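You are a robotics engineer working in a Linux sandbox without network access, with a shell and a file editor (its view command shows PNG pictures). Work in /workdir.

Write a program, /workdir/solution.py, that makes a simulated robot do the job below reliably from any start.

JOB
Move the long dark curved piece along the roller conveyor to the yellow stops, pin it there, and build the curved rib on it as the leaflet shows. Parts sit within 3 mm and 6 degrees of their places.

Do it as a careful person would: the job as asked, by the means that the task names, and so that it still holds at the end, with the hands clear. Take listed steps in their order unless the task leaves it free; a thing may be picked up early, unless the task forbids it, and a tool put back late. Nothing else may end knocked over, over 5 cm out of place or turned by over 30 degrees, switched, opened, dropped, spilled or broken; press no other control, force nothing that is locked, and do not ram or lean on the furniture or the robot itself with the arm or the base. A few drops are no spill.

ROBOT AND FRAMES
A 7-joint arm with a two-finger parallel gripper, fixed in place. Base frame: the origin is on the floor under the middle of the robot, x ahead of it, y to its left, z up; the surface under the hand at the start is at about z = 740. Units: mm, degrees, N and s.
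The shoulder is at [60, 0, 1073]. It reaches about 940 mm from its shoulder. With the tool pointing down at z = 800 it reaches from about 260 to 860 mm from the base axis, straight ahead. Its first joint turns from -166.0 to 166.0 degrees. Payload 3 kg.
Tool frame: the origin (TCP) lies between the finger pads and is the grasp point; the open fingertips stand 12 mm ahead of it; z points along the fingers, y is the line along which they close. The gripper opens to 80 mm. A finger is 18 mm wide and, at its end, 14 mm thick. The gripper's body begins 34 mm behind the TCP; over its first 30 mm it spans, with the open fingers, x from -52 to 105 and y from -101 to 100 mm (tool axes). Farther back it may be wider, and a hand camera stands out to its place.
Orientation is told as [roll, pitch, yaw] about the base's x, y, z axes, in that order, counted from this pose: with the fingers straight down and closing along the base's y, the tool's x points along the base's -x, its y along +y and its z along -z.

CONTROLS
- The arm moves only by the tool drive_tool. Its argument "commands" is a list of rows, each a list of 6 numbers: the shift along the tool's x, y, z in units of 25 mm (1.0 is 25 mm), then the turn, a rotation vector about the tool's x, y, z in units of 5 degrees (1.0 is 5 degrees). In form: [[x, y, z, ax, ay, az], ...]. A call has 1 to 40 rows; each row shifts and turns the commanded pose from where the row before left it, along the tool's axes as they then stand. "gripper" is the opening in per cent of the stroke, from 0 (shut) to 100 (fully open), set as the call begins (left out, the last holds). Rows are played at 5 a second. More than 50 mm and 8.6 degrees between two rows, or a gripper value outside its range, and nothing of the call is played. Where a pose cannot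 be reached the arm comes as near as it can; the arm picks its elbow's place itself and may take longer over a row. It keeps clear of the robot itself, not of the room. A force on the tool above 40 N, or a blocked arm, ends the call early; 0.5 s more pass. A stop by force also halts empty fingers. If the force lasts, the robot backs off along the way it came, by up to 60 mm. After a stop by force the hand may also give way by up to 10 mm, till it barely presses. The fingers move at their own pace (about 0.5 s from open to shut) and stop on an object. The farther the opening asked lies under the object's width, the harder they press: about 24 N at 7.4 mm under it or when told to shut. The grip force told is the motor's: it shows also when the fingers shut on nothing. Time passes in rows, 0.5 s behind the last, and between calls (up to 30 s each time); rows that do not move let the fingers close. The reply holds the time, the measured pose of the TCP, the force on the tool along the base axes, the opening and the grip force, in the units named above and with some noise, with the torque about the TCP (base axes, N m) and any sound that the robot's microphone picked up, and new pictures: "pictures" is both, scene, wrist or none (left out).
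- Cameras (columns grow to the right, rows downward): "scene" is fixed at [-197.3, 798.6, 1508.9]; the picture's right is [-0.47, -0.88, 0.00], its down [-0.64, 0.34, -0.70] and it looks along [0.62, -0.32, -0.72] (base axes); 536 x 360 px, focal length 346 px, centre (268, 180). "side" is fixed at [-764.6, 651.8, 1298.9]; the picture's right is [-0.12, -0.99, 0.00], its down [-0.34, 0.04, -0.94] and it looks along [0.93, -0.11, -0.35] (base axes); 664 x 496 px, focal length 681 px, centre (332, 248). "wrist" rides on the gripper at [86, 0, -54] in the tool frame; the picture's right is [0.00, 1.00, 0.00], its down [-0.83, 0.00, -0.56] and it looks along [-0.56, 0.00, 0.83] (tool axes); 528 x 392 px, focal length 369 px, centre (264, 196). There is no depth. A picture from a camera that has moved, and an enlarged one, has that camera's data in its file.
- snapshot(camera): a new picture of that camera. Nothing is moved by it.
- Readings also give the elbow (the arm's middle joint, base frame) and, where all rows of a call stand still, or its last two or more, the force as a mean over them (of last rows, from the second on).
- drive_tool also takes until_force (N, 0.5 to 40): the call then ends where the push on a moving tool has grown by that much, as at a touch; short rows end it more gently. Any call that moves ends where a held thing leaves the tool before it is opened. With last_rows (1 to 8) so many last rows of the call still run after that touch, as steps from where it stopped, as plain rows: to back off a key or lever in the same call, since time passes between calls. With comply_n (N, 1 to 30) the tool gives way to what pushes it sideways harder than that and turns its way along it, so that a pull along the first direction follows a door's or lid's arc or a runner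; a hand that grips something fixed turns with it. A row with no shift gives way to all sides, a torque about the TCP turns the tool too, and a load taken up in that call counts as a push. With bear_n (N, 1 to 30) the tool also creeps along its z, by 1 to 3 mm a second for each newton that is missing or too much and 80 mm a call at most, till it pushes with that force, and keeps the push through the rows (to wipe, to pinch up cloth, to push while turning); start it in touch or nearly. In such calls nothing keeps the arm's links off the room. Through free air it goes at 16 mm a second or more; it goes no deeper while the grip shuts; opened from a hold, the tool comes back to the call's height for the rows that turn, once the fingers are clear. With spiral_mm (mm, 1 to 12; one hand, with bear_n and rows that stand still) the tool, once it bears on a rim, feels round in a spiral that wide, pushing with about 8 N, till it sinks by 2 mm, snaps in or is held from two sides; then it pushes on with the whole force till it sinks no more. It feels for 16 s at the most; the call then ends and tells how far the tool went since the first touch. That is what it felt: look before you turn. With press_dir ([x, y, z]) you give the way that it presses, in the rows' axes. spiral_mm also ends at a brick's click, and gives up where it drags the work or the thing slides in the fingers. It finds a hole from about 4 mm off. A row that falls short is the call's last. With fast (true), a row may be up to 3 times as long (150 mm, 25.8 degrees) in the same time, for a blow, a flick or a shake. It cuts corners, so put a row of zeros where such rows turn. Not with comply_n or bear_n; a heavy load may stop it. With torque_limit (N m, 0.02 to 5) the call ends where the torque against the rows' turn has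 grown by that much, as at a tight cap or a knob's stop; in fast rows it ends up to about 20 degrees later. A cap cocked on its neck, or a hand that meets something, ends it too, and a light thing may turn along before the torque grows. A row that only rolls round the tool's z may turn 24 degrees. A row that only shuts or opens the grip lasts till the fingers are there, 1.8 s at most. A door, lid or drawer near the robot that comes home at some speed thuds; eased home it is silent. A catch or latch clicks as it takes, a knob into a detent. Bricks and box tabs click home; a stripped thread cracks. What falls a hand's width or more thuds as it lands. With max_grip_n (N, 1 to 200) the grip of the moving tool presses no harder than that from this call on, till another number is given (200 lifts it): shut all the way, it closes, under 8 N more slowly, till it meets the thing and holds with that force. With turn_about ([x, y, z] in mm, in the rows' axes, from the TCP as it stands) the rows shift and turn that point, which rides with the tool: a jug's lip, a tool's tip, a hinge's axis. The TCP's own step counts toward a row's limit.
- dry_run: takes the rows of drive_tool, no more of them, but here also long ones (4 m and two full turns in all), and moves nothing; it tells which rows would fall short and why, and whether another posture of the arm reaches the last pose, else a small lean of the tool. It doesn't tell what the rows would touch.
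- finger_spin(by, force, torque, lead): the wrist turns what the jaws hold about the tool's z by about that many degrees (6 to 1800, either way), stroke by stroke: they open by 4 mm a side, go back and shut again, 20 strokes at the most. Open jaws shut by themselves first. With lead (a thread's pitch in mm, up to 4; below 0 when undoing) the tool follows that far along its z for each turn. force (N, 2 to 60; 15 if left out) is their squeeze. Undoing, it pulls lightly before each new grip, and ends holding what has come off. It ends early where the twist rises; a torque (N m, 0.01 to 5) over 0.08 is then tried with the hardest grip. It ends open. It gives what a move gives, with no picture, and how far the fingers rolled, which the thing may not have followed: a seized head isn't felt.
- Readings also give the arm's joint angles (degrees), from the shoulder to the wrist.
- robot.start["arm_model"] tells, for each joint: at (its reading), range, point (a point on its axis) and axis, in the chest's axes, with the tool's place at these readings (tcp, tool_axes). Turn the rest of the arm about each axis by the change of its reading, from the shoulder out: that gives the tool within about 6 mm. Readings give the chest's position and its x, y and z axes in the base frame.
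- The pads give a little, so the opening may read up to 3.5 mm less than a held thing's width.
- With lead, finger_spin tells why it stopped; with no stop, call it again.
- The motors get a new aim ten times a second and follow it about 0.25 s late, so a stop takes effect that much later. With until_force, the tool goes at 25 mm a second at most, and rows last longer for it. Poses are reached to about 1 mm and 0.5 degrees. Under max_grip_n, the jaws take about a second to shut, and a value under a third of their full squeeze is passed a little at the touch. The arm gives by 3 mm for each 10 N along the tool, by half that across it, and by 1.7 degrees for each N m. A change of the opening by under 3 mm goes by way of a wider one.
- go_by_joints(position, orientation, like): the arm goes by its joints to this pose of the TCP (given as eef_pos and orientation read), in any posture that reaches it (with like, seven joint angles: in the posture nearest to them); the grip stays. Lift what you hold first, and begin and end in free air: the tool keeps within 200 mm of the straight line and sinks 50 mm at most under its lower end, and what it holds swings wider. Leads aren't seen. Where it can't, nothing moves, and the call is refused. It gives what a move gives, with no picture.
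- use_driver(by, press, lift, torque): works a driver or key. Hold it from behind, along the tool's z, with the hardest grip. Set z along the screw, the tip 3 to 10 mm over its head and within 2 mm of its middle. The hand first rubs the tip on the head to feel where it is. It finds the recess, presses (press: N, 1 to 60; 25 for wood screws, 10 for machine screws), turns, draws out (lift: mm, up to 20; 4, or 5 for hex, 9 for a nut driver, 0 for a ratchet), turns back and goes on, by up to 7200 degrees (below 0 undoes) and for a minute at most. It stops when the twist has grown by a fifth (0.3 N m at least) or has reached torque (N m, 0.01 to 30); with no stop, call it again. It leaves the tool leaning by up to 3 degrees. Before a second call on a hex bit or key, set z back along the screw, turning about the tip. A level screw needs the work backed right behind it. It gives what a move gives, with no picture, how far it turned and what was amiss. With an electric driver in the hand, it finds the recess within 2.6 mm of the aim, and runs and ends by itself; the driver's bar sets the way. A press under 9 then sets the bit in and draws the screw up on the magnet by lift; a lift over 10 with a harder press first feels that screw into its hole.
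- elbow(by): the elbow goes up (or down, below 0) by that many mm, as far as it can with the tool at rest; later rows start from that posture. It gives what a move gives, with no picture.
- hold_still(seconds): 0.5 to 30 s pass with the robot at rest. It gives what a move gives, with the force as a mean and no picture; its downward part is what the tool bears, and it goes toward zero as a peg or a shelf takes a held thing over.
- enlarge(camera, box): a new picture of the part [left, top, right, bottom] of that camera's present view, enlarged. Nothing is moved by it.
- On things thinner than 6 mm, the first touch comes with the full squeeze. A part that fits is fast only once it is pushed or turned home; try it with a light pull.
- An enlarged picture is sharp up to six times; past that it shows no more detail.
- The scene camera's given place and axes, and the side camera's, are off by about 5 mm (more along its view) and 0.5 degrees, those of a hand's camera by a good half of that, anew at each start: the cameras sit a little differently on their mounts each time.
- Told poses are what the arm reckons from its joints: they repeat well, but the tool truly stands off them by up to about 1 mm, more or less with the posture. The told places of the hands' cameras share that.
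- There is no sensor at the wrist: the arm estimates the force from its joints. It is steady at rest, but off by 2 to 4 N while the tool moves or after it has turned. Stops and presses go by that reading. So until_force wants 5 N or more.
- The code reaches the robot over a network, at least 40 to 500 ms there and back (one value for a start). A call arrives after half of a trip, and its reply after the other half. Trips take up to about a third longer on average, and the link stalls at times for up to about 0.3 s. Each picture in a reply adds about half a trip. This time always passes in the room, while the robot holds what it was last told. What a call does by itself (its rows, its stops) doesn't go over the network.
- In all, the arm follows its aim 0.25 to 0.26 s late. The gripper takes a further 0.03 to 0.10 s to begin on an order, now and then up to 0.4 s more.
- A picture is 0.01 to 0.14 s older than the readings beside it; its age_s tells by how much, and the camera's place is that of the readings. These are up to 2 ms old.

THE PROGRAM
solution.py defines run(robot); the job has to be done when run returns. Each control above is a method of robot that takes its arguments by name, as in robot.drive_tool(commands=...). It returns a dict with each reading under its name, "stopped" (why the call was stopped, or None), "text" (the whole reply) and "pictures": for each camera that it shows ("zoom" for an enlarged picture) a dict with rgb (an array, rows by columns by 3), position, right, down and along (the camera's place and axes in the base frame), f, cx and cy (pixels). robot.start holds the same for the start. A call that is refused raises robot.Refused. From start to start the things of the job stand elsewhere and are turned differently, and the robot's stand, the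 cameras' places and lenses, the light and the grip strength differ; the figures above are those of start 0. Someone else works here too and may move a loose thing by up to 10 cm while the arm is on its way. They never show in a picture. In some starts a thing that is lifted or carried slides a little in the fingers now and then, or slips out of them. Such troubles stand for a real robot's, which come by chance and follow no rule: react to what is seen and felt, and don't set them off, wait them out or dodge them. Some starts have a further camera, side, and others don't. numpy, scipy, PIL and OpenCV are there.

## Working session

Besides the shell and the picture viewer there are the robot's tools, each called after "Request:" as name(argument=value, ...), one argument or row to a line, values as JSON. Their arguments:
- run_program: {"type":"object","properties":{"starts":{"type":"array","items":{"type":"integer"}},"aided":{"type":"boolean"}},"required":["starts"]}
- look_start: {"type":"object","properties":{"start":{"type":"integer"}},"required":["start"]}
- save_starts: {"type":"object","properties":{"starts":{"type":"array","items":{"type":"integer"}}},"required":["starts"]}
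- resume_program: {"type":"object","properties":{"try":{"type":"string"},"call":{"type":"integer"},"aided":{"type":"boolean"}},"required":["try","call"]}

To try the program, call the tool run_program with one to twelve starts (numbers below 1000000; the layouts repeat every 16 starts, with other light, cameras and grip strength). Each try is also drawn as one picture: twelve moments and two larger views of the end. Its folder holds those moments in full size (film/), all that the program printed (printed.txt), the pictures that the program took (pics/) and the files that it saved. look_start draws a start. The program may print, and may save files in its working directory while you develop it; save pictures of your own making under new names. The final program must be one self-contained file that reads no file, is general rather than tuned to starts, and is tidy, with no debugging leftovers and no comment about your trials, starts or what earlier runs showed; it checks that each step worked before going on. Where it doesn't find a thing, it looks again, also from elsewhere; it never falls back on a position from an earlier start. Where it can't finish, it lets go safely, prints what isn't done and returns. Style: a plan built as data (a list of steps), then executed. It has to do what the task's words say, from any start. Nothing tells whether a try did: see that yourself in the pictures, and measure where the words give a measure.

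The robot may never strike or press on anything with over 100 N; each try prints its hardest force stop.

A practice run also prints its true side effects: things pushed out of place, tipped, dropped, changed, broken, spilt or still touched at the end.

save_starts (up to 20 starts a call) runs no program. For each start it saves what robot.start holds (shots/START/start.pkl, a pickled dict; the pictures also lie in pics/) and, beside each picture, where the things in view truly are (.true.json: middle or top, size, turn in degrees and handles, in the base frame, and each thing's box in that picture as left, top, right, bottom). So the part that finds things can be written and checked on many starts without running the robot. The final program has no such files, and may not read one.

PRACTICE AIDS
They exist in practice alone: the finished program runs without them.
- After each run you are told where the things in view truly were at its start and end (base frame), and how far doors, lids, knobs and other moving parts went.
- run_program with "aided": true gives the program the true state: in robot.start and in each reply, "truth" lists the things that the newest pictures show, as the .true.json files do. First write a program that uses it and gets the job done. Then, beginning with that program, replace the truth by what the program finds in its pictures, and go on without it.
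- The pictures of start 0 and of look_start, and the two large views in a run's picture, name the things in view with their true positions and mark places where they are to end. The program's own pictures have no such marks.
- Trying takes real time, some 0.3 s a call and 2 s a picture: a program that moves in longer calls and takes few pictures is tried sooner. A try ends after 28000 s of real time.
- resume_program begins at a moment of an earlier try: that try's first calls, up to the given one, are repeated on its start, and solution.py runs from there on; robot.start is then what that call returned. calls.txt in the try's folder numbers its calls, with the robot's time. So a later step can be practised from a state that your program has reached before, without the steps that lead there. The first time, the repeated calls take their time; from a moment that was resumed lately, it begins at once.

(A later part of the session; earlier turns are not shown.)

```bash
cd /workdir/dev; cat p5_job.py | head -420
```

```text
# ---------------------------------------------------------------- the worker

HOVER = 50.0
TRAVEL_MARGIN = 10
SAG = 22.0
RELEASE_PLAY = 12.0
TOLERANCE = 3.0
NUDGE = shift(x=0.8)
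# How a part may have shifted in the fingers (along and about the tool's axes), and how far that is doubted.
SLIDES = [((0.6, 0.6, 1.5, 0.5, 1, 0.5), 0.0), ((4, 0.3, 9, 0.5, 1, 0.5), 0.07), ((4, 0.3, 9, 8, 15, 0.5), 0.14)]
# Attempts to seat a part: how far the aim is moved across the rib, and the spiral's width and force.
SEATINGS = [(0.0, 3.5, 12.0), (0.0, 2.5, 3.0), (1.0, 2.5, 3.0), (-1.0, 2.5, 3.0)]
# The points and pitches of the survey's pictures; the (yaw, pitch) angles from which a part is looked for.
SURVEY = [((x, -100, -30), 20) for x in (-560, -380, -160, 60, 280)] + [((0, 20, 0), 34)]
CLOSE_LOOKS = [((0, -5),), ((65, 0), (-65, 0)), ((0, 34), (115, 0))]
FURTHER_LOOKS = [(0, -10), (80, 0), (-80, 0)]
LAYING_SPOTS = [shift(x, y, TABLE) @ turn(z=yaw) for yaw in (0, 90, 180, 270)
                for x, y in [(x, -226) for x in range(-330, 300, 75)] + [(-345, -150), (290, -130)]]
# The areas within which a part is pushed to give it room, and the directions and lengths of the pushes there.
# On the plate the first leads toward the rollers; on the table, out of the trough between racks and conveyor.
ON_PLATE, ON_TABLE = Box(-175, 175, -48, 70, 0, 100), Box(-600, 270, -235, 130, TABLE, 100)
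PUSHES = {ON_PLATE: [(180, 220), (-90, 50), (90, 30), (0, 70)], ON_TABLE: [(0, 220), (90, 30), (-90, 50), (180, 70)]}
POOR_GRIP = 13.0


@dataclass(eq=False)
class Part:
    """A part and its pose.

    `places` are where it has been or was to go; the first is where the overview shows it.
    `tried` are the grips that have been tried on it; `jams` counts the pushes in a row that have failed.
    """
    kind: Kind
    pose: np.ndarray
    places: list = field(default_factory=list)
    tried: list = field(default_factory=list)
    jams: int = 0

    @property
    def middle(self):
        return apply(self.pose, self.kind.centre)

    def sits_at(self, pose):
        return self.kind.distance(self.pose, pose) < TOLERANCE

    def times_tried(self, grip):
        return sum(any(np.allclose((spin @ grip.tool)[:3, :3], earlier.tool[:3, :3], atol=0.25)
                       for spin in self.kind.alike) for earlier in self.tried)


class Worker:
    """The arm together with what is known of the bench.

    `parts` are those whose poses are known; the poses of the `missing` ones tell where to look first.
    `overview` holds the first pictures of the whole bench.
    `done` gives, for the name of each finished step, the part that it has put in place.
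    `in_hand` is the held part's pose in the tool's frame; `work` is the outlook of the step at hand.
    """

    def __init__(self, robot):
        self.arm = Arm(robot)
        self.first_views = [View(picture) for picture in robot.start["pictures"].values()]
        self.station = None
        self.parts, self.missing, self.overview, self.done = [], [], [], {}
        self.held = self.in_hand = self.work = None

    def things(self, *without):
        """What may hide a part, as (shape, pose) pairs."""
        parts = [(part.kind.shape, part.pose) for part in self.parts if part not in without]
        return [(FURNITURE, self.station)] + parts

    def ground(self, margin, *without):
        station = shift(z=-TABLE_HEIGHT) if self.station is None else self.station
        return Ground(station, [part for part in self.parts if part not in without + (self.held,)], margin)

    def forget(self, part):
        """Counts a part as missing, and the steps that placed it as not done."""
        self.parts.remove(part)
        self.missing.append(part)
        self.done = {name: placed for name, placed in self.done.items() if placed is not part}

    # ------------------------------------------------------------ moving and looking

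    def travel(self, target):
        """Goes to a pose over the lowest arch that keeps the hand and its load clear."""
        points = hand_points(self.arm.width)
        if self.held:
            sagged = inverse(self.arm.pose) @ raised(self.arm.pose @ self.in_hand, -SAG)
            points = np.vstack([points, apply(sagged, self.held.kind.skin)])
        poses = [self.arm.aim] + way(self.arm.aim, target, 10)
        lifts = np.maximum(0, TRAVEL_MARGIN - self.ground(TRAVEL_MARGIN).gap(poses, points))
        self.arm.go(*[raised(poses[k], lifts[k]) for k in arch(lifts) if lifts[k] > 0], target,
                    step=30.0 if self.held else 40.0)

    def look_from(self, tool):
        self.travel(tool)
        self.arm.raise_elbow()
        if self.arm.width < STROKE - 3:
            self.arm.open(STROKE)
        return self.arm.look()

    def look_at(self, point, distance, *angles):
        """Pictures of a point from those (yaw, pitch) angles that can be reached.

        Yaw 0 is from the robot's side; pitch 34 looks straight down.
        """
        camera = (CAMERA_IN_TOOL @ shift(z=distance))[:3, 3]
        ground, views = self.ground(20), []
        for yaw, pitch in angles:
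            for lean in range(0, 45, 4):
                tool = (shift(*point) @ turn(z=heading(point - SHOULDER)) @ turn(y=-lean) @ turn(z=yaw)
                        @ turn(y=pitch) @ DOWN @ shift(*-camera))
                if (strain(tool) < np.inf and stretch(tool) < 695 and ground.gap(tool, hand_points(STROKE)) > 20
                        and self.arm.reaches(tool)):
                    views.append(self.look_from(tool))
                    break
        return views

    def fitted(self, part, guess, views, spread, reach):
        """The pose near a guess in which the views show the part, and how well they do."""
        if not views:
            raise Trouble(f"the {part.kind.name} cannot be looked at")
        kind, others = part.kind, self.things(part)
        pose, support = fit_pose(kind.shape, guess, views, spread, others, reach, shift(*Part(kind, guess).middle))
        painted = max(colour_share(view, kind, pose, others) for view in views) > 0.5
        return pose, support * painted

    def measure(self, part, views, spread, reach=3.0, least=0.55):
        """Corrects a part's pose by the views; a part that they do not show there is missing."""
        pose, support = self.fitted(part, part.pose, views, spread, reach)
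        if support < least:
            self.forget(part)
            raise Trouble(f"the {part.kind.name} is not where it should be")
        part.pose = pose

    # ------------------------------------------------------------ finding parts

    def survey(self):
        """Pictures of the whole bench, taken from the same poses each time."""
        if self.overview:
            return [self.look_from(view.tool) for view in self.overview]
        views = []
        for spot, pitch in SURVEY:
            point = apply(self.station, spot)
            views += self.look_at(point, 400, (heading(self.station[:3, 1]) - heading(point - SHOULDER), pitch))
        self.overview = views
        return views

    def news(self, views):
        """A survey's views with only the edges that are new since the overview and not due to known parts."""
        if views is self.overview:
            return views
        gone = [apply(part.places[0], part.kind.fine_skin) for part in self.parts + self.missing
                if part.places and (part in self.missing or not part.sits_at(part.places[0]))]
        result = []
        for view, earlier in zip(views, self.overview):
            known = [apply(part.pose, visible_edges(view, part.kind.shape, part.pose, self.things(part))[0])
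                     for part in self.parts]
            result.append(view.news(earlier, np.vstack(gone + known)))
        return result

    def sightings(self, view, sought):
        """Poses in which a view seems to show a missing part at rest, and how well, the likeliest first."""
        kind, ground = sought.kind, self.ground(0)
        fits = [self.fitted(sought, guess, [view], (3, 3, 3, 4, 4, 4), 4.0)
                for rest, level in itertools.product(kind.rests, kind.levels)
                for guess in outline_matches(view, kind, rest, self.station[2, 3] + level)
                if -25 < ground.gap(guess, kind.skin) < 25]
        result, pixels = [], [view.project(part.middle) for part in self.parts if part.kind is kind]
        for pose, support in sorted(fits, key=lambda pair: -pair[1]):
            pixel = view.project(Part(kind, pose).middle)
            if support > 0.45 and all(np.linalg.norm(pixel - other) > 12 for other in pixels):
                result.append((pose, support))
                pixels.append(pixel)
        return result

    def leads(self, sought, views, news):
        """Poses near which a missing part may be, each with the support that a closer look has to reach.

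        First come places that are known for its kind, then what has changed, then whatever has its outline.
        """
        kind = sought.kind
        places = [place for part in self.parts + self.missing if part.kind is kind for place in part.places]
        for place in [sought.pose] + places:
            if not self.knows(kind, place) and self.fitted(sought, place, views, (3, 3, 3, 4, 4, 4), 3.0)[1] > 0.55:
                yield place, 0.7
        if news is not views and kind is not LONG:
            for pose in busiest_places(news, kind, self.ground(0).grid(12))[:4]:
                yield pose, 0.62
        doubtful = []
        elsewhere = (view for angles in FURTHER_LOOKS for view in self.look_at(sought.middle, 340, angles))
        for view in itertools.chain(sorted(views, key=lambda view: view.off_axis(sought.middle)), elsewhere):
            for pose, support in self.sightings(view, sought)[:3]:
                if support > 0.65:
                    yield pose, 0.72
                else:
                    doubtful.append((support, pose))
        for _, pose in sorted(doubtful, key=lambda pair: -pair[0])[:5]:
            yield pose, 0.72

    def knows(self, kind, pose):
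        """Whether a part of this kind is already known to be there."""
        middle = apply(pose, kind.centre)
        return any(np.linalg.norm(part.middle - middle) < 6 for part in self.parts if part.kind is kind)

    def best_fit(self, sought, guesses, views, reach):
        fits = [self.fitted(sought, guess, views, (4, 4, 4, 6, 6, 4), reach) for guess in guesses]
        return max(fits, key=lambda pair: pair[1] * (not self.knows(sought.kind, pair[0])))

    def examine(self, sought, guess, views):
        """Looks at a lead from more and more sides; gives the pose that suits best and how well it does."""
        kind, ground, middle = sought.kind, self.ground(0), Part(sought.kind, guess).middle
        about = shift(*middle) @ turn(z=heading(guess[:3, 0]))
        far, near, pose = sorted(views, key=lambda view: view.off_axis(middle))[:2], [], guess
        for number, angles in enumerate(CLOSE_LOOKS):
            near += self.look_at(middle, kind.sight, *angles)
            starts = [pose] + (scatter_search(kind, guess, far + near, kind.scatter, about, ground) if number else [])
            pose, support = self.best_fit(sought, starts, far[:1] + near, 3.0 if number else 5.0)
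            if kind.pitch:
                starts = [pose @ on_arc(count * kind.pitch) for count in (0, -1, 1)]
                pose, support = self.best_fit(sought, starts, far[:1] + near, 3.0)
            if support > (0.8, 0.74, 0)[number] or number and support < 0.55:
                break
        plausible = near and not self.knows(kind, pose) and self.ground(2).gap(pose, kind.skin) < 6
        return pose, support * bool(plausible)

    def settled(self, kind, pose):
        """The pose made to rest squarely on the ground, where it all but does."""
        for rest, spin in itertools.product(kind.rests, kind.alike):
            square = levelled(pose @ spin @ inverse(rest.pose)) @ rest.pose
            if np.abs(apply(square, kind.core) - apply(pose @ spin, kind.core)).max() < 1.6:
                gap = self.ground(0).gap(square, kind.skin)
                return raised(square, -gap) if abs(gap) < 3 else square
        return pose

    def search(self):
        """Looks over the bench, checks on the loose parts and finds those that are missing."""
        views = self.survey()
        for part in [part for part in self.parts if part not in self.done.values()]:
            if self.fitted(part, part.pose, views, (1, 1, 1, 1, 1, 1), 2.0)[1] < 0.6:
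                self.forget(part)
        for sought in self.missing[::-1]:
            news = self.news(views)
            for guess, least in self.leads(sought, views, news):
                pose, support = self.examine(sought, guess, news)
                if support > least:
                    break
            else:
                raise Trouble(f"a {sought.kind.name} is nowhere to be seen")
            sought.pose = pose if sought.kind.distance(pose, sought.pose) < 2 else self.settled(sought.kind, pose)
            sought.places = sought.places or [sought.pose]
            self.missing.remove(sought)
            self.parts.append(sought)

    def loose(self, kind):
        """The parts of a kind that are not yet fitted, all of them found."""
        if self.missing:
            self.search()
        return [part for part in self.parts if part.kind is kind and (kind is LONG or part not in self.done.values())]

    # ------------------------------------------------------------ gripping

    def choose_grip(self, part, pose, grips, outlook):
        """The cost of the easiest grip that has room and suits the work, and that grip, for a part at this pose.

        outlook(part, in_hand, width) gives the cost of the work and the tool's pose at its end.
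        """
        roomy, tight = self.ground(4, part), self.ground(1, part)
        least, best = np.inf, None
        for cost, grip in sorted(((grip.cost + strain(pose @ grip.tool), grip) for grip in grips),
                                 key=lambda pair: pair[0]):
            tool = pose @ grip.tool
            if cost >= least:
                break
            if roomy.gap(tool, hand_points(grip.width, grip.width + grip.play)) < 0.5:
                cost, grip = cost + 3, replace(grip, play=7.0)
                if tight.gap(tool, hand_points(grip.width, grip.width + grip.play)) < 0.5:
                    continue
            further, end = outlook(part, inverse(grip.tool), grip.width)
            cost += further + 2 * part.times_tried(grip)
            if cost < least and self.arm.reaches(raised(tool, HOVER), tool, raised(end, HOVER), end):
                least, best = cost, grip
        return least, best

    def rough_grips(self, part):
        """Grips from above, as deep as there is room for, that need not be square to the part."""
        ground, cloud = self.ground(1, part), apply(part.pose, part.kind.fine_skin[::3])
        frame = shift(*part.middle) @ turn(z=heading(part.pose[:3, 0]))
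        size = np.linalg.norm(cloud - part.middle, axis=1).max()
        for yaw, roll, lean, offset in itertools.product(range(0, 360, 15), (0, -4, 4, -12, 12), (0, -18, 18, -32, 32),
                                                         size * np.array([0, -0.15, 0.15, -0.3, 0.3])):
            tool = frame @ turn(z=yaw) @ shift(offset) @ turn(roll, lean) @ DOWN
            local = apply(inverse(tool), cloud)
            across = local[np.abs(local[:, 0]) < PAD_HALF_WIDTH, 1]
            if not len(across) or np.ptp(across) > STROKE - 12:
                continue
            tool = tool @ shift(y=(across.min() + across.max()) / 2)
            tool = raised(tool, max(0.0, 1 - ground.gap(tool, hand_points(np.ptp(across), np.ptp(across) + 7))))
            local = apply(inverse(tool), cloud)
            pinched = local[(np.abs(local[:, 0]) < PAD_HALF_WIDTH) & (local[:, 2] < PAD_END - 1.5)]
            if len(pinched) < 10 or np.ptp(pinched[:, 1]) < 0.8 * np.ptp(across) or local[:, 2].min() < -32:
                continue
            sides = [pinched[sign * pinched[:, 1] > (sign * pinched[:, 1]).max() - 1].mean(0) for sign in (1, -1)]
            skew = angle_between(sides[0] - sides[1], np.array([0.0, 1.0, 0.0]))
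            shallow = max(sides[0][2], sides[1][2], 4.0)
            off_centre = np.linalg.norm((apply(tool, (sides[0] + sides[1]) / 2) - part.middle)[:2])
            cost = ((skew / 8) ** 2 + shallow + off_centre / 5 + abs(roll) / 4 + abs(lean) / 10
                    + max(0.0, np.ptp(across) - 42) / 6)
            grip = Grip(inverse(part.pose) @ tool, np.ptp(across), cost, feel=shallow > 4)
            if cost + 2 * part.times_tried(grip) < POOR_GRIP + part.jams:
                yield grip

    def grasp(self, part, grip):
        """Looks at the part once more from just above it, then goes down and shuts the hand on it."""
        self.arm.open(grip.width + grip.play)
        self.travel(raised(part.pose @ grip.tool, HOVER))
        self.measure(part, [self.arm.look()], (2, 2, 0.7, 0, 0, 2))
        part.tried.append(grip)
        target = part.pose @ grip.tool
        self.arm.go(raised(target, 40), step=15)
        self.arm.skim(target[2, 3] - (5 if grip.feel else 0))
        if self.arm.pose[2, 3] < target[2, 3] + 4:
            self.arm.open(0.0)
        if self.arm.stopped or not 0.6 * grip.width < self.arm.width < grip.width + 3:
            self.arm.open(grip.width + grip.play)
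            self.forget(part)
            raise Trouble(f"the fingers did not close on the {part.kind.name}")
        unsquared = untwist(inverse(self.arm.pose) @ target) * [1, 0, 1, 0, 1, 0]
        self.held, self.in_hand, self.arm.loaded = part, twist(unsquared) @ inverse(grip.tool), True

    def pick_up(self, kind, outlook):
        """Takes a loose part in a grip that suits the work; one that lies awkwardly is first laid out afresh."""
        self.work = outlook
        for _ in range(6):
            parts = self.loose(kind)
            choices = [self.choose_grip(part, part.pose, kind.all_grips, outlook) + (part,) for part in parts]
            _, grip, part = min(choices, key=lambda choice: choice[0])
            if grip:
                self.grasp(part, grip)
                return self.arm.go(raised(self.arm.pose, 15), step=8)
            part = max(parts, key=lambda part: not any(part.sits_at(self.station @ rack) for rack in kind.racks))
            laying = self.laying_out(part)
            _, grip = self.choose_grip(part, part.pose, self.rough_grips(part), laying)
            if grip:
                self.grasp(part, grip)
                self.lay_down(laying)
            else:
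                self.push(part)
        raise Trouble(f"the {kind.name} cannot be gripped as it lies")

    def look_in_hand(self):
        """Finds how the held part truly sits between the fingers, and gives the picture."""
        part, view = self.held, self.arm.look()
        fits = []
        for spread, doubt in SLIDES:
            guess = view.tool @ self.in_hand
            if doubt:
                guess = scatter_search(part.kind, raised(guess, -8), [view], spread, view.tool)[0]
            pose, support = fit_pose(part.kind.shape, guess, [view], np.clip(spread, 0.5, 2), self.things(part), 3.0,
                                     view.tool)
            fits.append((support - doubt, pose))
        support, part.pose = max(fits, key=lambda pair: pair[0])
        if support < 0.5:
            raise Trouble(f"the {part.kind.name} is not seen in the hand")
        self.in_hand = inverse(view.tool) @ part.pose
        return view

    def release(self):
        """Opens the hand and lifts it clear."""
        self.held.pose = self.arm.pose @ self.in_hand
        self.held = None
        self.arm.open(self.arm.width + RELEASE_PLAY)
        self.arm.go(raised(self.arm.aim, HOVER), step=20)

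    # ------------------------------------------------------------ putting things right

    def push_path(self, part, area, angle, length):
        """The poses of the shut hand on the longest clear push of a part in that direction."""
        ground, hand = self.ground(2, part), hand_points(0.0)
        frame = shift(*part.middle) @ turn(z=heading(self.station[:3, 0]) + angle)
        cloud = apply(inverse(frame) @ part.pose, part.kind.fine_skin)
        side = cloud[cloud[:, 0] < cloud[:, 0].min() + 10, 1].mean()
        lane = cloud[np.abs(cloud[:, 1] - side) < PAD_HALF_WIDTH]
        rear = lane[lane[:, 0] < lane[:, 0].min() + 3]
        length = max((x for x in range(length) if area.holds(apply(inverse(self.station) @ frame, [x, 0, 0]))),
                     default=1)
        least, best = np.inf, []
        for yaw, lean in itertools.product((0, 90, 180, 270), (0, -24, 24)):
            behind = 4 + (FINGER_END if yaw % 180 else PAD_HALF_WIDTH)
            height = rear[:, 2].max() - 2 + PAD_HALF_WIDTH * np.sin(np.radians(abs(lean)))
            start = shift(rear[:, 0].min() - behind, side, height) @ turn(z=yaw) @ turn(y=lean) @ shift(z=PAD_END)
            path = [frame @ shift(x) @ start @ DOWN for x in range(0, length + 1, 4)]
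            room = np.minimum.accumulate([ground.gap(tool, hand) - 1.2 if strain(tool) < 9 else -1 for tool in path])
            room = np.minimum(room[room > 0], np.ptp(rear[:, 2]) + 6)
            path = [raised(tool, -room[-1]) for tool in path[:len(room)]]
            if len(path) > 5 and (cost := strain(path[0]) + abs(lean) / 3 - len(path)) < least:
                least, best = cost, path
        return best

    def push(self, part):
        """Shifts a part that offers no good grip with the shut fingers; after a jam in another direction."""
        area = ON_PLATE if ON_PLATE.holds(apply(inverse(self.station), part.middle)) else ON_TABLE
        for _ in PUSHES[area]:
            path = self.push_path(part, area, *PUSHES[area][part.jams % len(PUSHES[area])])
            part.jams += 1
            if path and self.arm.reaches(raised(path[0], HOVER), path[0], path[-1]):
                self.travel(raised(path[0], HOVER))
                self.arm.open(0.0)
                self.arm.skim(path[0][2, 3])
                self.arm.move(path[-1] @ inverse(path[0]) @ self.arm.aim, step=5, until_force=10.0)
                if apart(self.arm.pose, path[0])[0] > 18:
                    part.jams = 0
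                part.pose = self.arm.pose @ inverse(path[0]) @ part.pose
                self.forget(part)
                return self.arm.go(raised(self.arm.pose, HOVER), step=20)

    def laying_out(self, part):
        """The outlook for laying a part on a clear piece of the table, so that it can be gripped for its work."""
```

```bash
cd /workdir/dev; cat p5_job.py | tail -n +420
```

```text
        """The outlook for laying a part on a clear piece of the table, so that it can be gripped for its work."""
        kind, ground = part.kind, self.ground(15, part)
        poses = [self.station @ spot @ kind.rests[0].pose for spot in LAYING_SPOTS
                 if apply(spot @ kind.rests[0].pose, kind.skin)[:, 1].min() > TABLE_EDGE + 10]
        places = [(min(30.0, self.choose_grip(part, pose, kind.grips, self.work)[0])
                   + np.linalg.norm(pose[:3, 3] - part.middle) / 200, pose)
                  for pose in poses if ground.gap(pose, kind.skin) > -1]
        places = sorted(places, key=lambda pair: pair[0])[:12]

        def outlook(_, in_hand, width):
            least, best = np.inf, None
            for (cost, laid), spin, most in itertools.product(places, kind.alike[::len(kind.alike) // 8 + 1], (45, 25)):
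                tool = laid @ spin @ inverse(in_hand)
                lean = lean_and_yaw(tool)[0]
                excess = max(0.0, np.linalg.norm(lean) - most)
                tool = shift(*laid[:3, 3]) @ turn(*-unit(lean) * excess) @ shift(*-laid[:3, 3]) @ tool
                tool = raised(tool, -ground.gap(tool @ in_hand, kind.skin))
                cost += strain(tool) + excess / 10 - places[0][0]
                if cost < least and ground.gap(tool, hand_points(width + RELEASE_PLAY)) > -0.5:
                    least, best = cost, tool
            return least, best

        return outlook

    def lay_down(self, outlook):
        """Puts the held part where the outlook says, or for want of a place on what is under it."""
        part = self.held
        _, tool = outlook(part, self.in_hand, self.arm.width) if outlook else (None, None)
        if tool is not None:
            self.travel(raised(tool, SAG + 15))
        self.arm.lower(self.station[2, 3] + TABLE, 7.0)
        self.forget(part)
        self.release()

    def clear_hand(self, right_here):
        """Lifts the hand off the work and empties it; a part that it has lost counts as missing."""
        if self.held and not self.arm.loaded:
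            self.forget(self.held)
            self.held = None
        if self.held and self.held.kind is LONG:
            self.release()
        if self.arm.pose[2, 3] < TABLE_HEIGHT + 150:
            self.arm.move(raised(self.arm.pose, 30), step=10)
        if self.held:
            self.lay_down(None if right_here else self.laying_out(self.held))

    def recover(self):
        """Leaves the hand empty and clear after a trouble."""
        for right_here in (False, False, True, True):
            try:
                return self.clear_hand(right_here)
            except (Trouble, self.arm.robot.Refused) as trouble:
                print(f"clearing the hand: {trouble}")


# ---------------------------------------------------------------- the steps

def find_station(worker, step):
    """Finds the fixture, and from several views of it how the hand's camera truly sits."""
    guess, score = max(map(station_in, worker.first_views), key=lambda pair: pair[1])
    spots = [apply(turn(z=angle), [700, 0, TABLE_HEIGHT]) for angle in (30, 0, 60, -30, 90, -60)]
    if score > 2.5:
        spots.insert(0, apply(guess, [0, -60, 0]))
    for view in (view for spot in spots for view in worker.look_at(spot, 400, (0, 15))):
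        station, score = station_in(view)
        if score > 3.5:
            station, support = fit_pose(FIT_UP_PLATE, station, [view], (8, 8, 8, 0, 0, 2), reach=10.0)
            if support > 0.4:
                break
    else:
        raise Trouble("the fixture is not to be seen")
    worker.station = station
    views = ([view] + worker.look_at(apply(station, [150, 10, 0]), 220, (-80, 0), (0, -15), (0, 34), (100, 0))
             + worker.look_at(apply(station, [-140, 10, 0]), 220, (100, 10), (0, 10)))
    mount, station, worst = calibrate(views, station)
    if worst < 0.5:
        raise Trouble("the views of the fixture do not agree")
    worker.arm.mount, worker.station = mount, station
    worker.parts = [Part(kind, station @ rack, [station @ rack]) for kind in KINDS for rack in kind.racks]
    worker.missing = [Part(kind, station @ shift(*area)) for kind in KINDS for area in kind.areas]


def find_parts(worker, step):
    """Checks the parts in the racks and finds the loose ones."""
    worker.search()


def way_points(worker, step, part):
    """The step's way points that still lie ahead of the part."""
    return [via for via in (worker.station @ via for via in step.vias) if apply(inverse(via), part.middle)[0] < 0]


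def slide(worker, step):
    """Draws the long piece over the rollers and the plate to its seat, without lifting it."""
    piece, = worker.loose(LONG)
    goal = worker.station @ step.seat
    route = way_points(worker, step, piece) + [goal @ NUDGE]
    ground = worker.ground(3, piece)

    def outlook(_, in_hand, width):
        tools = [raised(pose, piece.pose[2, 3] - pose[2, 3]) @ inverse(in_hand) for pose in [piece.pose] + route]
        sweep = [tool for start, end in zip(tools, tools[1:]) for tool in way(start, end, 6)]
        clear = min(ground.gap(sweep, hand_points(width)).min(),
                    ground.gap(tools[-1], hand_points(width + RELEASE_PLAY)))
        return max(map(strain, tools[1:])) if clear > 0 else np.inf, tools[-1]

    if LONG.distance(piece.pose, goal) > step.within:
        _, grip = worker.choose_grip(piece, piece.pose, LONG.grips, outlook)
        if not grip:
            raise Trouble("the long piece cannot be gripped as it lies")
        worker.grasp(piece, grip)
        worker.arm.move(*[raised(pose, piece.pose[2, 3] - pose[2, 3]) @ inverse(worker.in_hand) for pose in route],
                        step=step.pace)
        worker.release()
        piece.pose = raised(levelled(piece.pose), goal[2, 3] - piece.pose[2, 3])
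        views = [worker.arm.look()] + worker.look_at(piece.middle, 300, (0, 25))
        worker.measure(piece, views, (4, 4, 0.3, 0, 0, 2), 5.0)
    if LONG.distance(piece.pose, goal) > step.within:
        raise Trouble("the long piece has not come to its place")
    piece.tried.clear()
    return piece


def fit(worker, step):
    """Picks up a part, seats it in its host and lets go."""
    kind, host, arm = step.kind, worker.done[step.host], worker.arm
    for part in worker.loose(kind):
        if part.sits_at(host.pose @ step.seat):
            return part

    def outlook(part, in_hand, width, margin=2):
        ground, seats = worker.ground(margin, part), [host.pose @ step.seat @ spin for spin in kind.alike]
        if ground.gap(seats[0], kind.skin) > -kind.tab - 2.5:
            for tool in sorted((seat @ inverse(in_hand) for seat in seats), key=strain):
                if strain(tool) < np.inf and ground.gap(tool, hand_points(width, width + RELEASE_PLAY)) > margin - 0.5:
                    return strain(tool), tool
        return np.inf, None

    def seated_tool():
        _, tool = outlook(worker.held, worker.in_hand, arm.width, margin=0)
        if tool is None:
            raise Trouble(f"the {kind.name} cannot be seated as it is held")
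        return tool

    worker.pick_up(kind, outlook)
    part = worker.held
    part.places.append(host.pose @ step.seat)
    for via in way_points(worker, step, part):
        if arm.reaches(via @ inverse(worker.in_hand)):
            worker.travel(via @ inverse(worker.in_hand))
    for across, spiral, force in SEATINGS:
        aside = host.pose @ shift(y=-step.aside) @ inverse(host.pose)
        worker.travel(raised(aside @ seated_tool(), kind.tab + SAG + TRAVEL_MARGIN + 2))
        worker.measure(host, [worker.look_in_hand()], (1.5, 1.5, 1, 0, 0, 0.5))
        target = host.pose @ shift(y=across) @ inverse(host.pose) @ seated_tool()
        arm.go(raised(target, kind.tab + 8), step=10)
        if arm.seat(target[2, 3], spiral, force):
            break
        arm.go(raised(arm.pose, 12), step=8)
    else:
        raise Trouble(f"the {kind.name} does not go in")
    worker.release()
    check_seat(worker, step, part, [arm.look()])
    return part


def check_seat(worker, step, part, views):
    """Raises a trouble unless the views show the part in the step's seat."""
    part.pose = seat = (worker.done[step.host].pose if step.host else worker.station) @ step.seat
    worker.measure(part, views, (1, 1, 2, 2, 2, 1), least=0.5)
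    if not part.sits_at(seat):
        worker.forget(part)
        raise Trouble(f"the {part.kind.name} is not in its seat")
    part.pose = levelled(part.pose)


def inspect(worker, step):
    """Looks along the rib and checks each part that has been fitted."""
    views = [view for x in (-110, 0, 110)
             for view in worker.look_at(apply(worker.station, [x, 20, 30]), 240, (0, -10))]
    last_steps = {worker.done[earlier.name]: earlier for earlier in PLAN if worker.done.get(earlier.name)}
    for part, earlier in last_steps.items():
        check_seat(worker, earlier, part, views)


# ---------------------------------------------------------------- the plan

@dataclass
class Step:
    """One step of the plan.

    seat: where its part goes, in the frame of the part of the step `host`, or else of the station.
    aside: how far short of the seat a part that would hide its host is held for the last look.
    vias: way points of the part, in the station's frame.
    pace, within: a slide's length a row and how near it has to come.
    """
    name: str
    action: callable
    kind: Kind = None
    seat: np.ndarray = None
    host: str = ""
    aside: float = 0.0
    vias: tuple = ()
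    pace: float = 0.0
    within: float = 0.0


BASE, TOP = "long piece to the stops", "short strip"
PLAN = [
    Step("find the fixture", find_station),
    Step("find the parts", find_parts),
    Step("long piece onto the plate", slide, LONG, shift(-45, 1), vias=(shift(-250, 1),), pace=16, within=70),
    Step(BASE, slide, LONG, LONG_SEAT, vias=(shift(-6, -3) @ LONG_SEAT,), pace=5, within=2.5),
    *[Step(f"pin {n}", fit, PIN, on_arc(length, THICK), BASE) for n, length in enumerate(PIN_ARCS[::-1], 1)],
    *[Step(f"web {n}", fit, WEB, on_arc(length, THICK) @ turn(z=90), BASE)
      for n, length in enumerate(WEB_ARCS[::-1], 1)],
    Step("check the pins and webs", inspect),
    Step(TOP, fit, STRIP, shift(z=THICK + 40), BASE, aside=50, vias=(shift(-330, 15, 60),)),
    *[Step(f"lug {n}", fit, LUG, on_arc(length, THICK), TOP) for n, length in enumerate(LUG_ARCS[::-2], 1)],
    Step("lifting eye", fit, EYE, on_arc(LUG_ARCS[1], THICK), TOP),
    Step("check the rib", inspect),
]
MOST_TRIES = 8


def run(robot):
    """Does the first step of the plan that is not done, until all are or one has been tried too often."""
    worker, tries = Worker(robot), collections.Counter()
    while left := [step for step in PLAN if step.name not in worker.done]:
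        step = left[0]
        tries[step.name] += 1
        if tries[step.name] > MOST_TRIES:
            print("Not done:", ", ".join(step.name for step in left))
            return
        try:
            worker.done[step.name] = step.action(worker, step)
        except (Trouble, robot.Refused) as trouble:
            print(f"{step.name}: {trouble}")
            worker.recover()
    print("The rib is built.")
```

```bash
cd /workdir/dev; cat p2_drawing.py; cat p4_arm.py
```

```text
# ---------------------------------------------------------------- the hand

DOWN = turn(y=180)
CAMERA_IN_TOOL = shift(86.1, 0, -54.2) @ turn(y=-34.23) @ turn(z=90)
SHOULDER = np.array([60.0, 0.0, 1073.0])
FINGER = [Prism([[0, -7], [8, -8], [12, -22], [12, -36], [25, -36], [25, -22], [14, -9], [14, 11.5], [0, 11.5]],
                -9, 9, edges="", frame=turn(z=90) @ turn(x=90))]
HAND_BODY = [Box(-20, 20, -102, 102, -110, -34), Box(-55, -32, -14, 14, -88, -44), Box(74, 110, -15, 15, -90, -49),
             Box(30, 74, -6, 6, -110, -72), Box(-50, 50, -50, 50, -260, -110)]
FINGER_SKIN, BODY_SKIN = skin(FINGER, 4.0), skin(HAND_BODY, 8.0)
PAD_HALF_WIDTH, PAD_END, FINGER_END = 9.0, 11.5, 14.0


def finger_poses(width):
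    return [turn(z=angle) @ shift(y=width / 2) for angle in (0, 180)]


def hand_points(*widths):
    """Points all over the hand, with the fingers at each of these openings."""
    return np.vstack([BODY_SKIN] + [apply(pose, FINGER_SKIN) for width in widths for pose in finger_poses(width)])


# ---------------------------------------------------------------- the station and its parts
# The station's frame lies on the fit-up plate, midway between its pin holes; x runs with the conveyor.
# A part's frame has z upward as the part is fitted, from the face that it then rests on.

RADIUS = 450.0
THICK = 8.0
TABLE, TABLE_EDGE = -48.0, -279.0
TABLE_HEIGHT = 740.0
WEB_ARCS, LUG_ARCS, PIN_ARCS = (-96, -32, 32, 96), (-64, 0, 64), (-156, 156)


def on_arc(length, z=0.0):
    """The pose on the rib's middle line, so far along it from its centre."""
    return shift(y=-RADIUS) @ turn(z=-np.degrees(length / RADIUS)) @ shift(y=RADIUS, z=z)


def band(half_length, holes):
    """A curved flat piece with slots for the webs and these further holes."""
    half = np.degrees(half_length / RADIUS)
    outline = np.vstack([arc(RADIUS + 17, 90 - half, 90 + half, y=-RADIUS, count=61),
                         arc(RADIUS - 17, 90 + half, 90 - half, y=-RADIUS, count=61)])
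    slots = [rectangle(6.5, 18.5, on_arc(length)) for length in WEB_ARCS]
    return [Prism(outline, 0, THICK, slots + holes, spacing=1.8)]


def upright_plate(top, hole):
    """A plate with a tab under it, from its outline above the shoulders."""
    tab = [[-17, 0], [-9, 0], [-9, -6.5], [9, -6.5], [9, 0], [17, 0]]
    return [Prism(np.vstack([tab, top]), -3, 3, [hole], frame=turn(x=90))]


LONG_SHAPE = band(175, [circle(5.2, *on_arc(length)[:2, 3]) for length in PIN_ARCS])
STRIP_SHAPE = band(116, [rectangle(18.5, 6.5, on_arc(length)) for length in LUG_ARCS])
WEB_SHAPE = upright_plate([[17, 40], [9, 40], [9, 46.5], [-9, 46.5], [-9, 40], [-17, 40]], circle(7, 0, 20))
LUG_SHAPE = upright_plate(arc(17, 0, 180, y=16), circle(5.5, 0, 16))
EYE_SHAPE = upright_plate(arc(17, 0, 180, y=34), circle(10, 0, 34))
PIN_SHAPE = [Prism(circle(9.45), 0, 27.3), Prism(circle(4.9), -14, 0, edges="s"),
             Prism(circle(2.5), -20, -14, edges="")]

STOPS = [(-130.0, 32.3), (130.0, 32.3), (176.9, -9.5)]
LONG_SEAT = shift(y=-on_arc(PIN_ARCS[0])[1, 3])
FIT_UP_PLATE = [Prism(rectangle(390, 130.4, shift(y=10.7)), -8, 0, [circle(5.15, x) for x in (-152.9, 152.9)], "t", 6.0)
                ] + [Prism(circle(5.7, x, y), 0, 7.7) for x, y in STOPS]
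BENCH = [Box(-800, 475, TABLE_EDGE, 440, -80, TABLE)]
CONVEYOR = [Box(-640, 209, -59, 80, TABLE, -4), Box(-635, 195, -55, 76, -24, 0), Box(-640, 209, -75, 97, TABLE, -45)]
WEB_RACK = [Box(-287, -103, -181, -138, TABLE, -37.5), Box(-299, -91, -181, -138, TABLE, -45)]
LUG_RACK = [Box(-59, 69, -181, -138, TABLE, -37.5), Box(-71, 81, -181, -138, TABLE, -45)]
PIN_RACK = [Box(137, 213, -173, -137, TABLE, -24), Box(123, 227, -173, -137, TABLE, -45)]
STRIP_RESTS = [Box(-533, -517, -190, -120, TABLE, -36), Box(-413, -397, -190, -120, TABLE, -36)]
FURNITURE = (BENCH + CONVEYOR + WEB_RACK + LUG_RACK + PIN_RACK + STRIP_RESTS
             + [Box(x - 5, x + 5, y - 5, y + 5, 0, 7.7) for x, y in STOPS])
LEAFLET_STAND = [Box(-430, 140, y, 440, TABLE, TABLE + 1.8 * (y - 100)) for y in range(140, 280, 20)]


class Ground:
    """The heights of the furniture and of the given parts over the bench, each widened by a margin."""
    CORNER = np.array([-900, -400])
    SIZE = np.array([1500, 900])
    GRID = 4.0

    def __init__(self, station, parts, margin):
        self.back = inverse(station)
        heights = np.full(self.SIZE, -TABLE_HEIGHT, np.float32)
        for box in FURNITURE + LEAFLET_STAND:
            (x0, y0), (x1, y1) = self.cells(box.low), self.cells(box.high)
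            heights[x0:x1, y0:y1] = np.maximum(heights[x0:x1, y0:y1], box.high[2])
        for part in parts:
            points = apply(self.back @ part.pose, part.kind.fine_skin)
            np.maximum.at(heights, self.cells(points), points[:, 2])
        self.heights = cv2.dilate(heights, np.ones((2 * margin + 1, 2 * margin + 1), np.uint8))

    def cells(self, points):
        return tuple(np.clip(points[..., k] - self.CORNER[k], 0, self.SIZE[k] - 1).astype(int) for k in (0, 1))

    def grid(self, height):
        """A grid of points at that height over all that stands on the bench."""
        points = np.dstack(np.meshgrid(np.arange(-760, 460, self.GRID), np.arange(-276, 140, self.GRID), 0))
        points[..., 2] = self.heights[self.cells(points)] + height
        return apply(inverse(self.back), points)

    def gap(self, poses, points):
        """For each pose, how far the points that ride with it could go down before they meet something."""
        placed = apply_each(self.back @ np.asarray(poses), points)
        return (placed[..., 2] - self.heights[self.cells(placed)]).min(-1)


LANDMARKS = [("yellow", (x, y, 5.0)) for x, y in STOPS] + [
    ("yellow", (4.7, -159.5, -11.0)), ("red", (-41.3, -159.5, -20.0)), ("red", (50.7, -159.5, -20.0))]


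@dataclass
class Rest:
    """A way for a part to rest on a level surface: its pose there and its outline as seen from above."""
    pose: np.ndarray
    outline: tuple
    turns: float = 360.0


def resting(shape, pose, turns=360.0):
    """The rest in this pose, which looks the same again after `turns` degrees about the upright."""
    edges = np.vstack([solid.edges for solid in shape])
    rises = (edges[:, 6:12].reshape(-1, 2, 3) @ pose[2, :3]).T
    flat = np.abs(edges[:, 3:6] @ pose[2, :3]) < 0.5
    rim = np.where(edges[:, 12] > 0, (rises[0] > 0) ^ (rises[1] > 0), (rises.max(0) > 0.05) & (rises.min(0) < 0.5))
    edges = edges[flat & rim]
    return Rest(pose, (apply(pose, edges[:, :3]), edges[:, 3:6] @ pose[:3, :3].T), turns)


@dataclass
class Grip:
    """A way to hold a part: the tool's pose in the part's frame, the width held and how much it is disliked.

    The hand comes down open by `play` more than the width. With `feel` it goes on till it touches.
    """
    tool: np.ndarray
    width: float
    cost: float
    feel: bool = False
    play: float = 14.0


def grips(places, spins, leans, width):
    """All grips at these (pose, cost) places, turned about the upright and leaning about the closing line."""
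    return [Grip(place @ turn(z=spin) @ turn(y=lean) @ DOWN, width, cost + abs(lean) / 10)
            for (place, cost), spin, lean in itertools.product(places, spins, leans)]


def low_grips(rest, heights, width):
    """Grips on an upright part that lies on its side: the hand leans toward its top, a pad's corner all but down."""
    result = []
    for height, lean, side in itertools.product(heights, (50, 44, 38, 30), (-1, 1)):
        x, y, _ = apply(rest.pose, [0, 0, height])
        tool = (shift(x, y, 1.5) @ turn(z=heading(rest.pose[:3, 2])) @ turn(y=lean) @ turn(z=90 + 90 * side) @ DOWN
                @ shift(-side * PAD_HALF_WIDTH, 0, -PAD_END))
        result.append(Grip(inverse(rest.pose) @ tool, width, 4 + (50 - lean) / 10 + abs(height - heights[0]) / 3, True))
    return result


TUMBLED, ROLLED, TILTED = (9, 9, 9, 100, 100, 100), (12, 9, 9, 100, 6, 5), (7, 7, 7, 20, 6, 3)


@dataclass(eq=False)
class Kind:
    """A kind of part.

    core: points well inside it.
    tab: how deep it goes into its seat.
    alike: turns that leave it looking the same.
    rests: how it can lie; the first is how it is laid down, its top toward -y.
    racks: the slots that hold it.
    areas: where loose ones are first looked for.
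    levels: the heights of what it may lie on.
    sight: from how far it is looked at.
    scatter: how far it may be shifted and turned from where it seems to be.
    length, pitch: of a long part, how long it is and after what length its slots repeat.
    """
    name: str
    shape: list
    colour: str
    core: np.ndarray
    tab: float
    grips: list
    alike: list
    rests: list
    racks: tuple = ()
    areas: tuple = ()
    levels: tuple = (TABLE + 2, 2.0, 55.0)
    sight: float = 200.0
    scatter: tuple = TUMBLED
    length: float = 0.0
    pitch: float = 0.0

    def skin(self):
        return skin(self.shape, 4.0)

    def fine_skin(self):
        return skin(self.shape, 1.0)

    def centre(self):
        return self.skin.mean(0)

    def all_grips(self):
        return [replace(grip, tool=spin @ grip.tool) for grip in self.grips for spin in self.alike]

    def distance(self, a, b):
        """How far a part of this kind has to move from one pose to look as it does in the other."""
        return min(np.linalg.norm(apply(a, self.core) - apply(b @ spin, self.core), axis=1).max()
                   for spin in self.alike)


def plate_core(xs, zs):
    return np.array(list(itertools.product(xs, [0], zs)), float)


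def band_core(half_length):
    return np.array([apply(on_arc(length), [0, y, THICK / 2]) for length in range(-half_length, half_length + 1, 10)
                     for y in (-13, 13)])


def lying(shape, middle, half_thickness=3.0, turns=360.0):
    """The rest of an upright part on its side."""
    return resting(shape, shift(z=half_thickness) @ turn(x=90) @ shift(z=-middle), turns)


def in_rack(*places):
    return tuple(shift(x, -159.5, -37.3) @ turn(z=90) for x in places)


LEANS = (0, -6, 6, -12, 12, -18, 18, -24, 24, -34, 34, -45, 45)
HALF_TURNS = [turn(z=0), turn(z=180)]
END_FOR_END = shift(z=40) @ turn(x=180)
LYING_PIN, LYING_WEB = lying(PIN_SHAPE, 12, 9.45), lying(WEB_SHAPE, 20, turns=180.0)
LYING_LUG, LYING_EYE = lying(LUG_SHAPE, 14), lying(EYE_SHAPE, 20)
PIN_CORE = np.array([[x, y, z] for x, y in circle(6)[::6] for z in (4, 13, 23)])

LONG = Kind("long curved piece", LONG_SHAPE, "", band_core(170), 0.0,
            grips([(on_arc(length, 14), abs(length) / 40) for length in range(-160, 161, 20)], (0, 180), (0,), 34.0),
            [np.eye(4)], [resting(LONG_SHAPE, np.eye(4))], areas=[(-420, 0, 0)], levels=(0.0, TABLE),
            sight=280, scatter=TILTED, length=350, pitch=64)
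PIN = Kind("locating pin", PIN_SHAPE, "blue", PIN_CORE, 20.0,
           grips([(shift(z=14), 0), (shift(z=19), 1), (shift(z=25), 3), (shift(4, 0, 14), 2), (shift(-4, 0, 14), 2)],
                 (0,), (0, -10, 10, -20, 20, -32, 32), 19.0) + low_grips(LYING_PIN, (14, 18), 19.0),
           [turn(z=angle) for angle in range(0, 360, 15)],
           [LYING_PIN, resting(PIN_SHAPE, shift(z=20), 10.0), resting(PIN_SHAPE, shift(z=27.3) @ turn(x=180), 10.0)],
           areas=[(-30, -160, TABLE), (170, -160, TABLE)], levels=(TABLE + 2, 0.0))
WEB = Kind("web plate", WEB_SHAPE, "", plate_core((-13, -10, 10, 13), (4, 12, 20, 28, 36)), 7.5,
           grips([(shift(z=24), 0), (shift(z=32), 2)], (90,), LEANS, 34.0)
           + grips([(shift(z=24), 3), (shift(z=35), 4)], (0,), LEANS, 6.0) + low_grips(LYING_WEB, (26, 33), 34.0),
           HALF_TURNS + [END_FOR_END @ spin for spin in HALF_TURNS], [LYING_WEB],
           racks=in_rack(-126.3, -172.3, -218.3, -264.3))
STRIP = Kind("short curved strip", STRIP_SHAPE, "", band_core(110), 7.5,
             grips([(on_arc(length, z), abs(length) / 5 + z / 3) for length in (0, -10, 10, -20, 20)
                    for z in (3, 8, 11, 13.3, 14.5)], (0, 180), LEANS, 34.0),
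             [np.eye(4), shift(z=THICK) @ turn(y=180)], [resting(STRIP_SHAPE, np.eye(4))], areas=[(-460, -160, TABLE)],
             levels=(TABLE + 6, 2.0, 54.0), sight=240, scatter=ROLLED, length=232, pitch=64)
LUG = Kind("fixing lug", LUG_SHAPE, "red", plate_core((-12, -9, 9, 12), (4, 10, 16, 23)), 7.5,
           grips([(shift(z=16), 0), (shift(z=21), 1)], (0,), LEANS, 6.0)
           + grips([(shift(z=19), 3)], (90,), LEANS, 34.0) + low_grips(LYING_LUG, (14, 16), 34.0),
           HALF_TURNS, [LYING_LUG], racks=in_rack(-41.3, 50.7))
EYE = Kind("lifting eye", EYE_SHAPE, "yellow", plate_core((-13.5, 13.5), (4, 12, 20, 28, 36)), 7.5,
           grips([(shift(z=24), 0), (shift(z=30), 1)], (0,), LEANS, 6.0)
           + grips([(shift(z=24), 3)], (90,), LEANS, 34.0) + low_grips(LYING_EYE, (20, 27), 34.0),
           HALF_TURNS, [LYING_EYE], racks=in_rack(4.7))
KINDS = (LONG, PIN, WEB, STRIP, LUG, EYE)


# ---------------------------------------------------------------- the arm

ROW_UNITS = np.array([25, 25, 25, 5, 5, 5])
MOST_ROWS = 40
STROKE = 80.0


class Trouble(Exception):
    """Something did not go as it should."""


def stretch(tool):
    """How far the upper arm and the forearm have to span for this pose of the tool."""
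    wrist = tool[:3, 3] - 207 * tool[:3, 2] - SHOULDER
    along = wrist @ tool[:3, 2]
    return np.hypot(along, np.sqrt(wrist @ wrist - along ** 2) - 88)


def lean_and_yaw(tool):
    """The tool's lean as a rotation vector, and its yaw from the direction that points away from the robot."""
    lean = unit(np.cross(tool[:3, 2], UP)) * angle_between(-tool[:3, 2], UP)
    yaw = heading((turn(*-lean) @ tool @ DOWN)[:3, 0]) - heading(tool[:3, 3] - SHOULDER)
    return lean, (yaw + 135) % 360 - 135


def strain(tool):
    """How awkward a pose of the tool is for the arm; infinite where it is out of reach."""
    span, lean, yaw = stretch(tool), angle_between(-tool[:3, 2], UP), lean_and_yaw(tool)[1]
    if not 230 < span < 714 or abs(yaw - 45) > 150 or lean > 65:
        return np.inf
    return max(0.0, span - 690) / 8 + ((yaw - 20) / 90) ** 2 * (1 + (lean / 35) ** 2) + (lean / 45) ** 4


def way(start, end, step):
    """Poses on the straight way to `end`, in steps that one row can take; the yaw stays in the wrist's range."""
    ends = []
    for tool in (start, end):
        lean, yaw = lean_and_yaw(tool)
        ends.append(np.r_[tool[:3, 3], lean, yaw + heading(tool[:3, 3] - SHOULDER)])
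    change = ends[1] - ends[0]
    count = int(max(np.linalg.norm(change[:3]) / step, (np.linalg.norm(change[3:6]) + abs(change[6])) / 8)) + 1
    return [twist(state[:6]) @ turn(z=state[6]) @ DOWN for state in np.linspace(*ends, count + 1)[1:]]


def arch(heights):
    """The indices at which a string bends that is drawn taut over these evenly spaced heights."""
    bends = [0]
    while (last := bends[-1]) < len(heights) - 1:
        slopes = (heights[last + 1:] - heights[last]) / np.arange(1, len(heights) - last)
        bends.append(last + 1 + np.flatnonzero(slopes > slopes.max() - 0.05)[-1])
    return bends


class Arm:
    """The robot's controls in terms of poses. `pose` is where the tool is, `aim` where it was told to be."""

    def __init__(self, robot):
        self.robot = robot
        self.mount = np.eye(4)
        self.loaded = False
        self.read(robot.start)
        self.aim = self.pose

    def read(self, reply):
        """Takes in a reply; fingers that have shut under a load have lost it."""
        self.pose = shift(*reply["eef_pos"])
        self.pose[:3, :3] = Rotation.from_euler("xyz", reply["orientation"], degrees=True).as_matrix() @ DOWN[:3, :3]
        self.width, self.force, self.stopped = reply["width"], np.array(reply["force"]), reply["stopped"]
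        self.elbow_swing = abs(reply["joint angles"][2])
        if self.loaded and self.width < 2:
            self.loaded, self.aim = False, self.pose
            raise Trouble("the part has slipped out of the hand")
        return reply

    def route(self, targets, step):
        """Poses that lead straight to each target in turn, with a short rest at each."""
        return [pose for start, end in zip((self.aim,) + targets, targets) for pose in way(start, end, step) + [end]]

    def rows(self, poses):
        return [(untwist(inverse(a) @ b) / ROW_UNITS).tolist() for a, b in zip([self.aim] + poses, poses)]

    def reaches(self, *targets):
        """Whether the arm could go through these poses; nothing moves."""
        poses = self.route(targets, 40.0)
        poses = poses[::-(len(poses) // MOST_ROWS + 1)][::-1]
        return "would fall short" not in self.robot.dry_run(commands=self.rows(poses))["text"]

    def move(self, *targets, step=40.0, **options):
        """Goes through these poses until something stops it."""
        poses = self.route(targets, step)
        for first in range(0, len(poses), MOST_ROWS):
            leg = poses[first:first + MOST_ROWS]
            reply = self.read(self.robot.drive_tool(commands=self.rows(leg), **options))
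            if self.stopped or "out of reach" in reply["text"]:
                self.aim = self.pose
                return
            self.aim = leg[-1]

    def go(self, *targets, **options):
        """A move through free air; it has to arrive. What it misses by tells where the aim truly lies."""
        self.move(*targets, **options)
        if not self.stopped and max(apart(self.pose, targets[-1])) > 2.5 and np.linalg.norm(self.force) < 8:
            self.aim = self.pose
            self.move(targets[-1], **options)
        if self.stopped or max(apart(self.pose, targets[-1])) > 2.5:
            raise Trouble(f"the arm did not arrive ({self.stopped or 'blocked or out of reach'})")
        self.aim = self.aim @ twist(0.25 * untwist(inverse(self.aim) @ self.pose))

    def lower(self, level, force):
        """Goes straight down to a level, or until it meets that force."""
        target = raised(self.aim, level - self.aim[2, 3])
        self.move(target, step=2.0, until_force=force)
        if self.stopped:
            self.aim = raised(target, self.pose[2, 3] - level)

    def skim(self, level):
        """Goes straight down to a level, or to just above what it touches first."""
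        self.lower(level, 7.0)
        if self.stopped:
            self.move(raised(self.aim, 1.0))

    def seat(self, level, spiral, force):
        """Presses down, feeling round for the hole with that spiral and force; tells whether the level is reached."""
        self.lower(level - 12, 14.0)
        if self.pose[2, 3] > level + 1.5:
            self.stand(2, bear_n=force, spiral_mm=spiral, press_dir=(-self.pose[2, :3]).tolist())
            self.aim = self.pose
        if self.pose[2, 3] > level + 1.5:
            self.lower(level - 12, 20.0 - force)
        return self.pose[2, 3] < level + 2

    def raise_elbow(self):
        """Brings up an elbow that has swung far to the side."""
        if self.elbow_swing > 35:
            self.read(self.robot.elbow(by=80))
            self.aim = self.pose

    def stand(self, rows=1, **options):
        return self.read(self.robot.drive_tool(commands=[[0.0] * 6] * rows, **options))

    def open(self, width):
        self.loaded = False
        self.stand(3, gripper=float(min(100.0, 100 * width / STROKE)))

    def look(self):
        return View(self.stand(pictures="wrist")["pictures"]["wrist"], self.mount, self.width)
```

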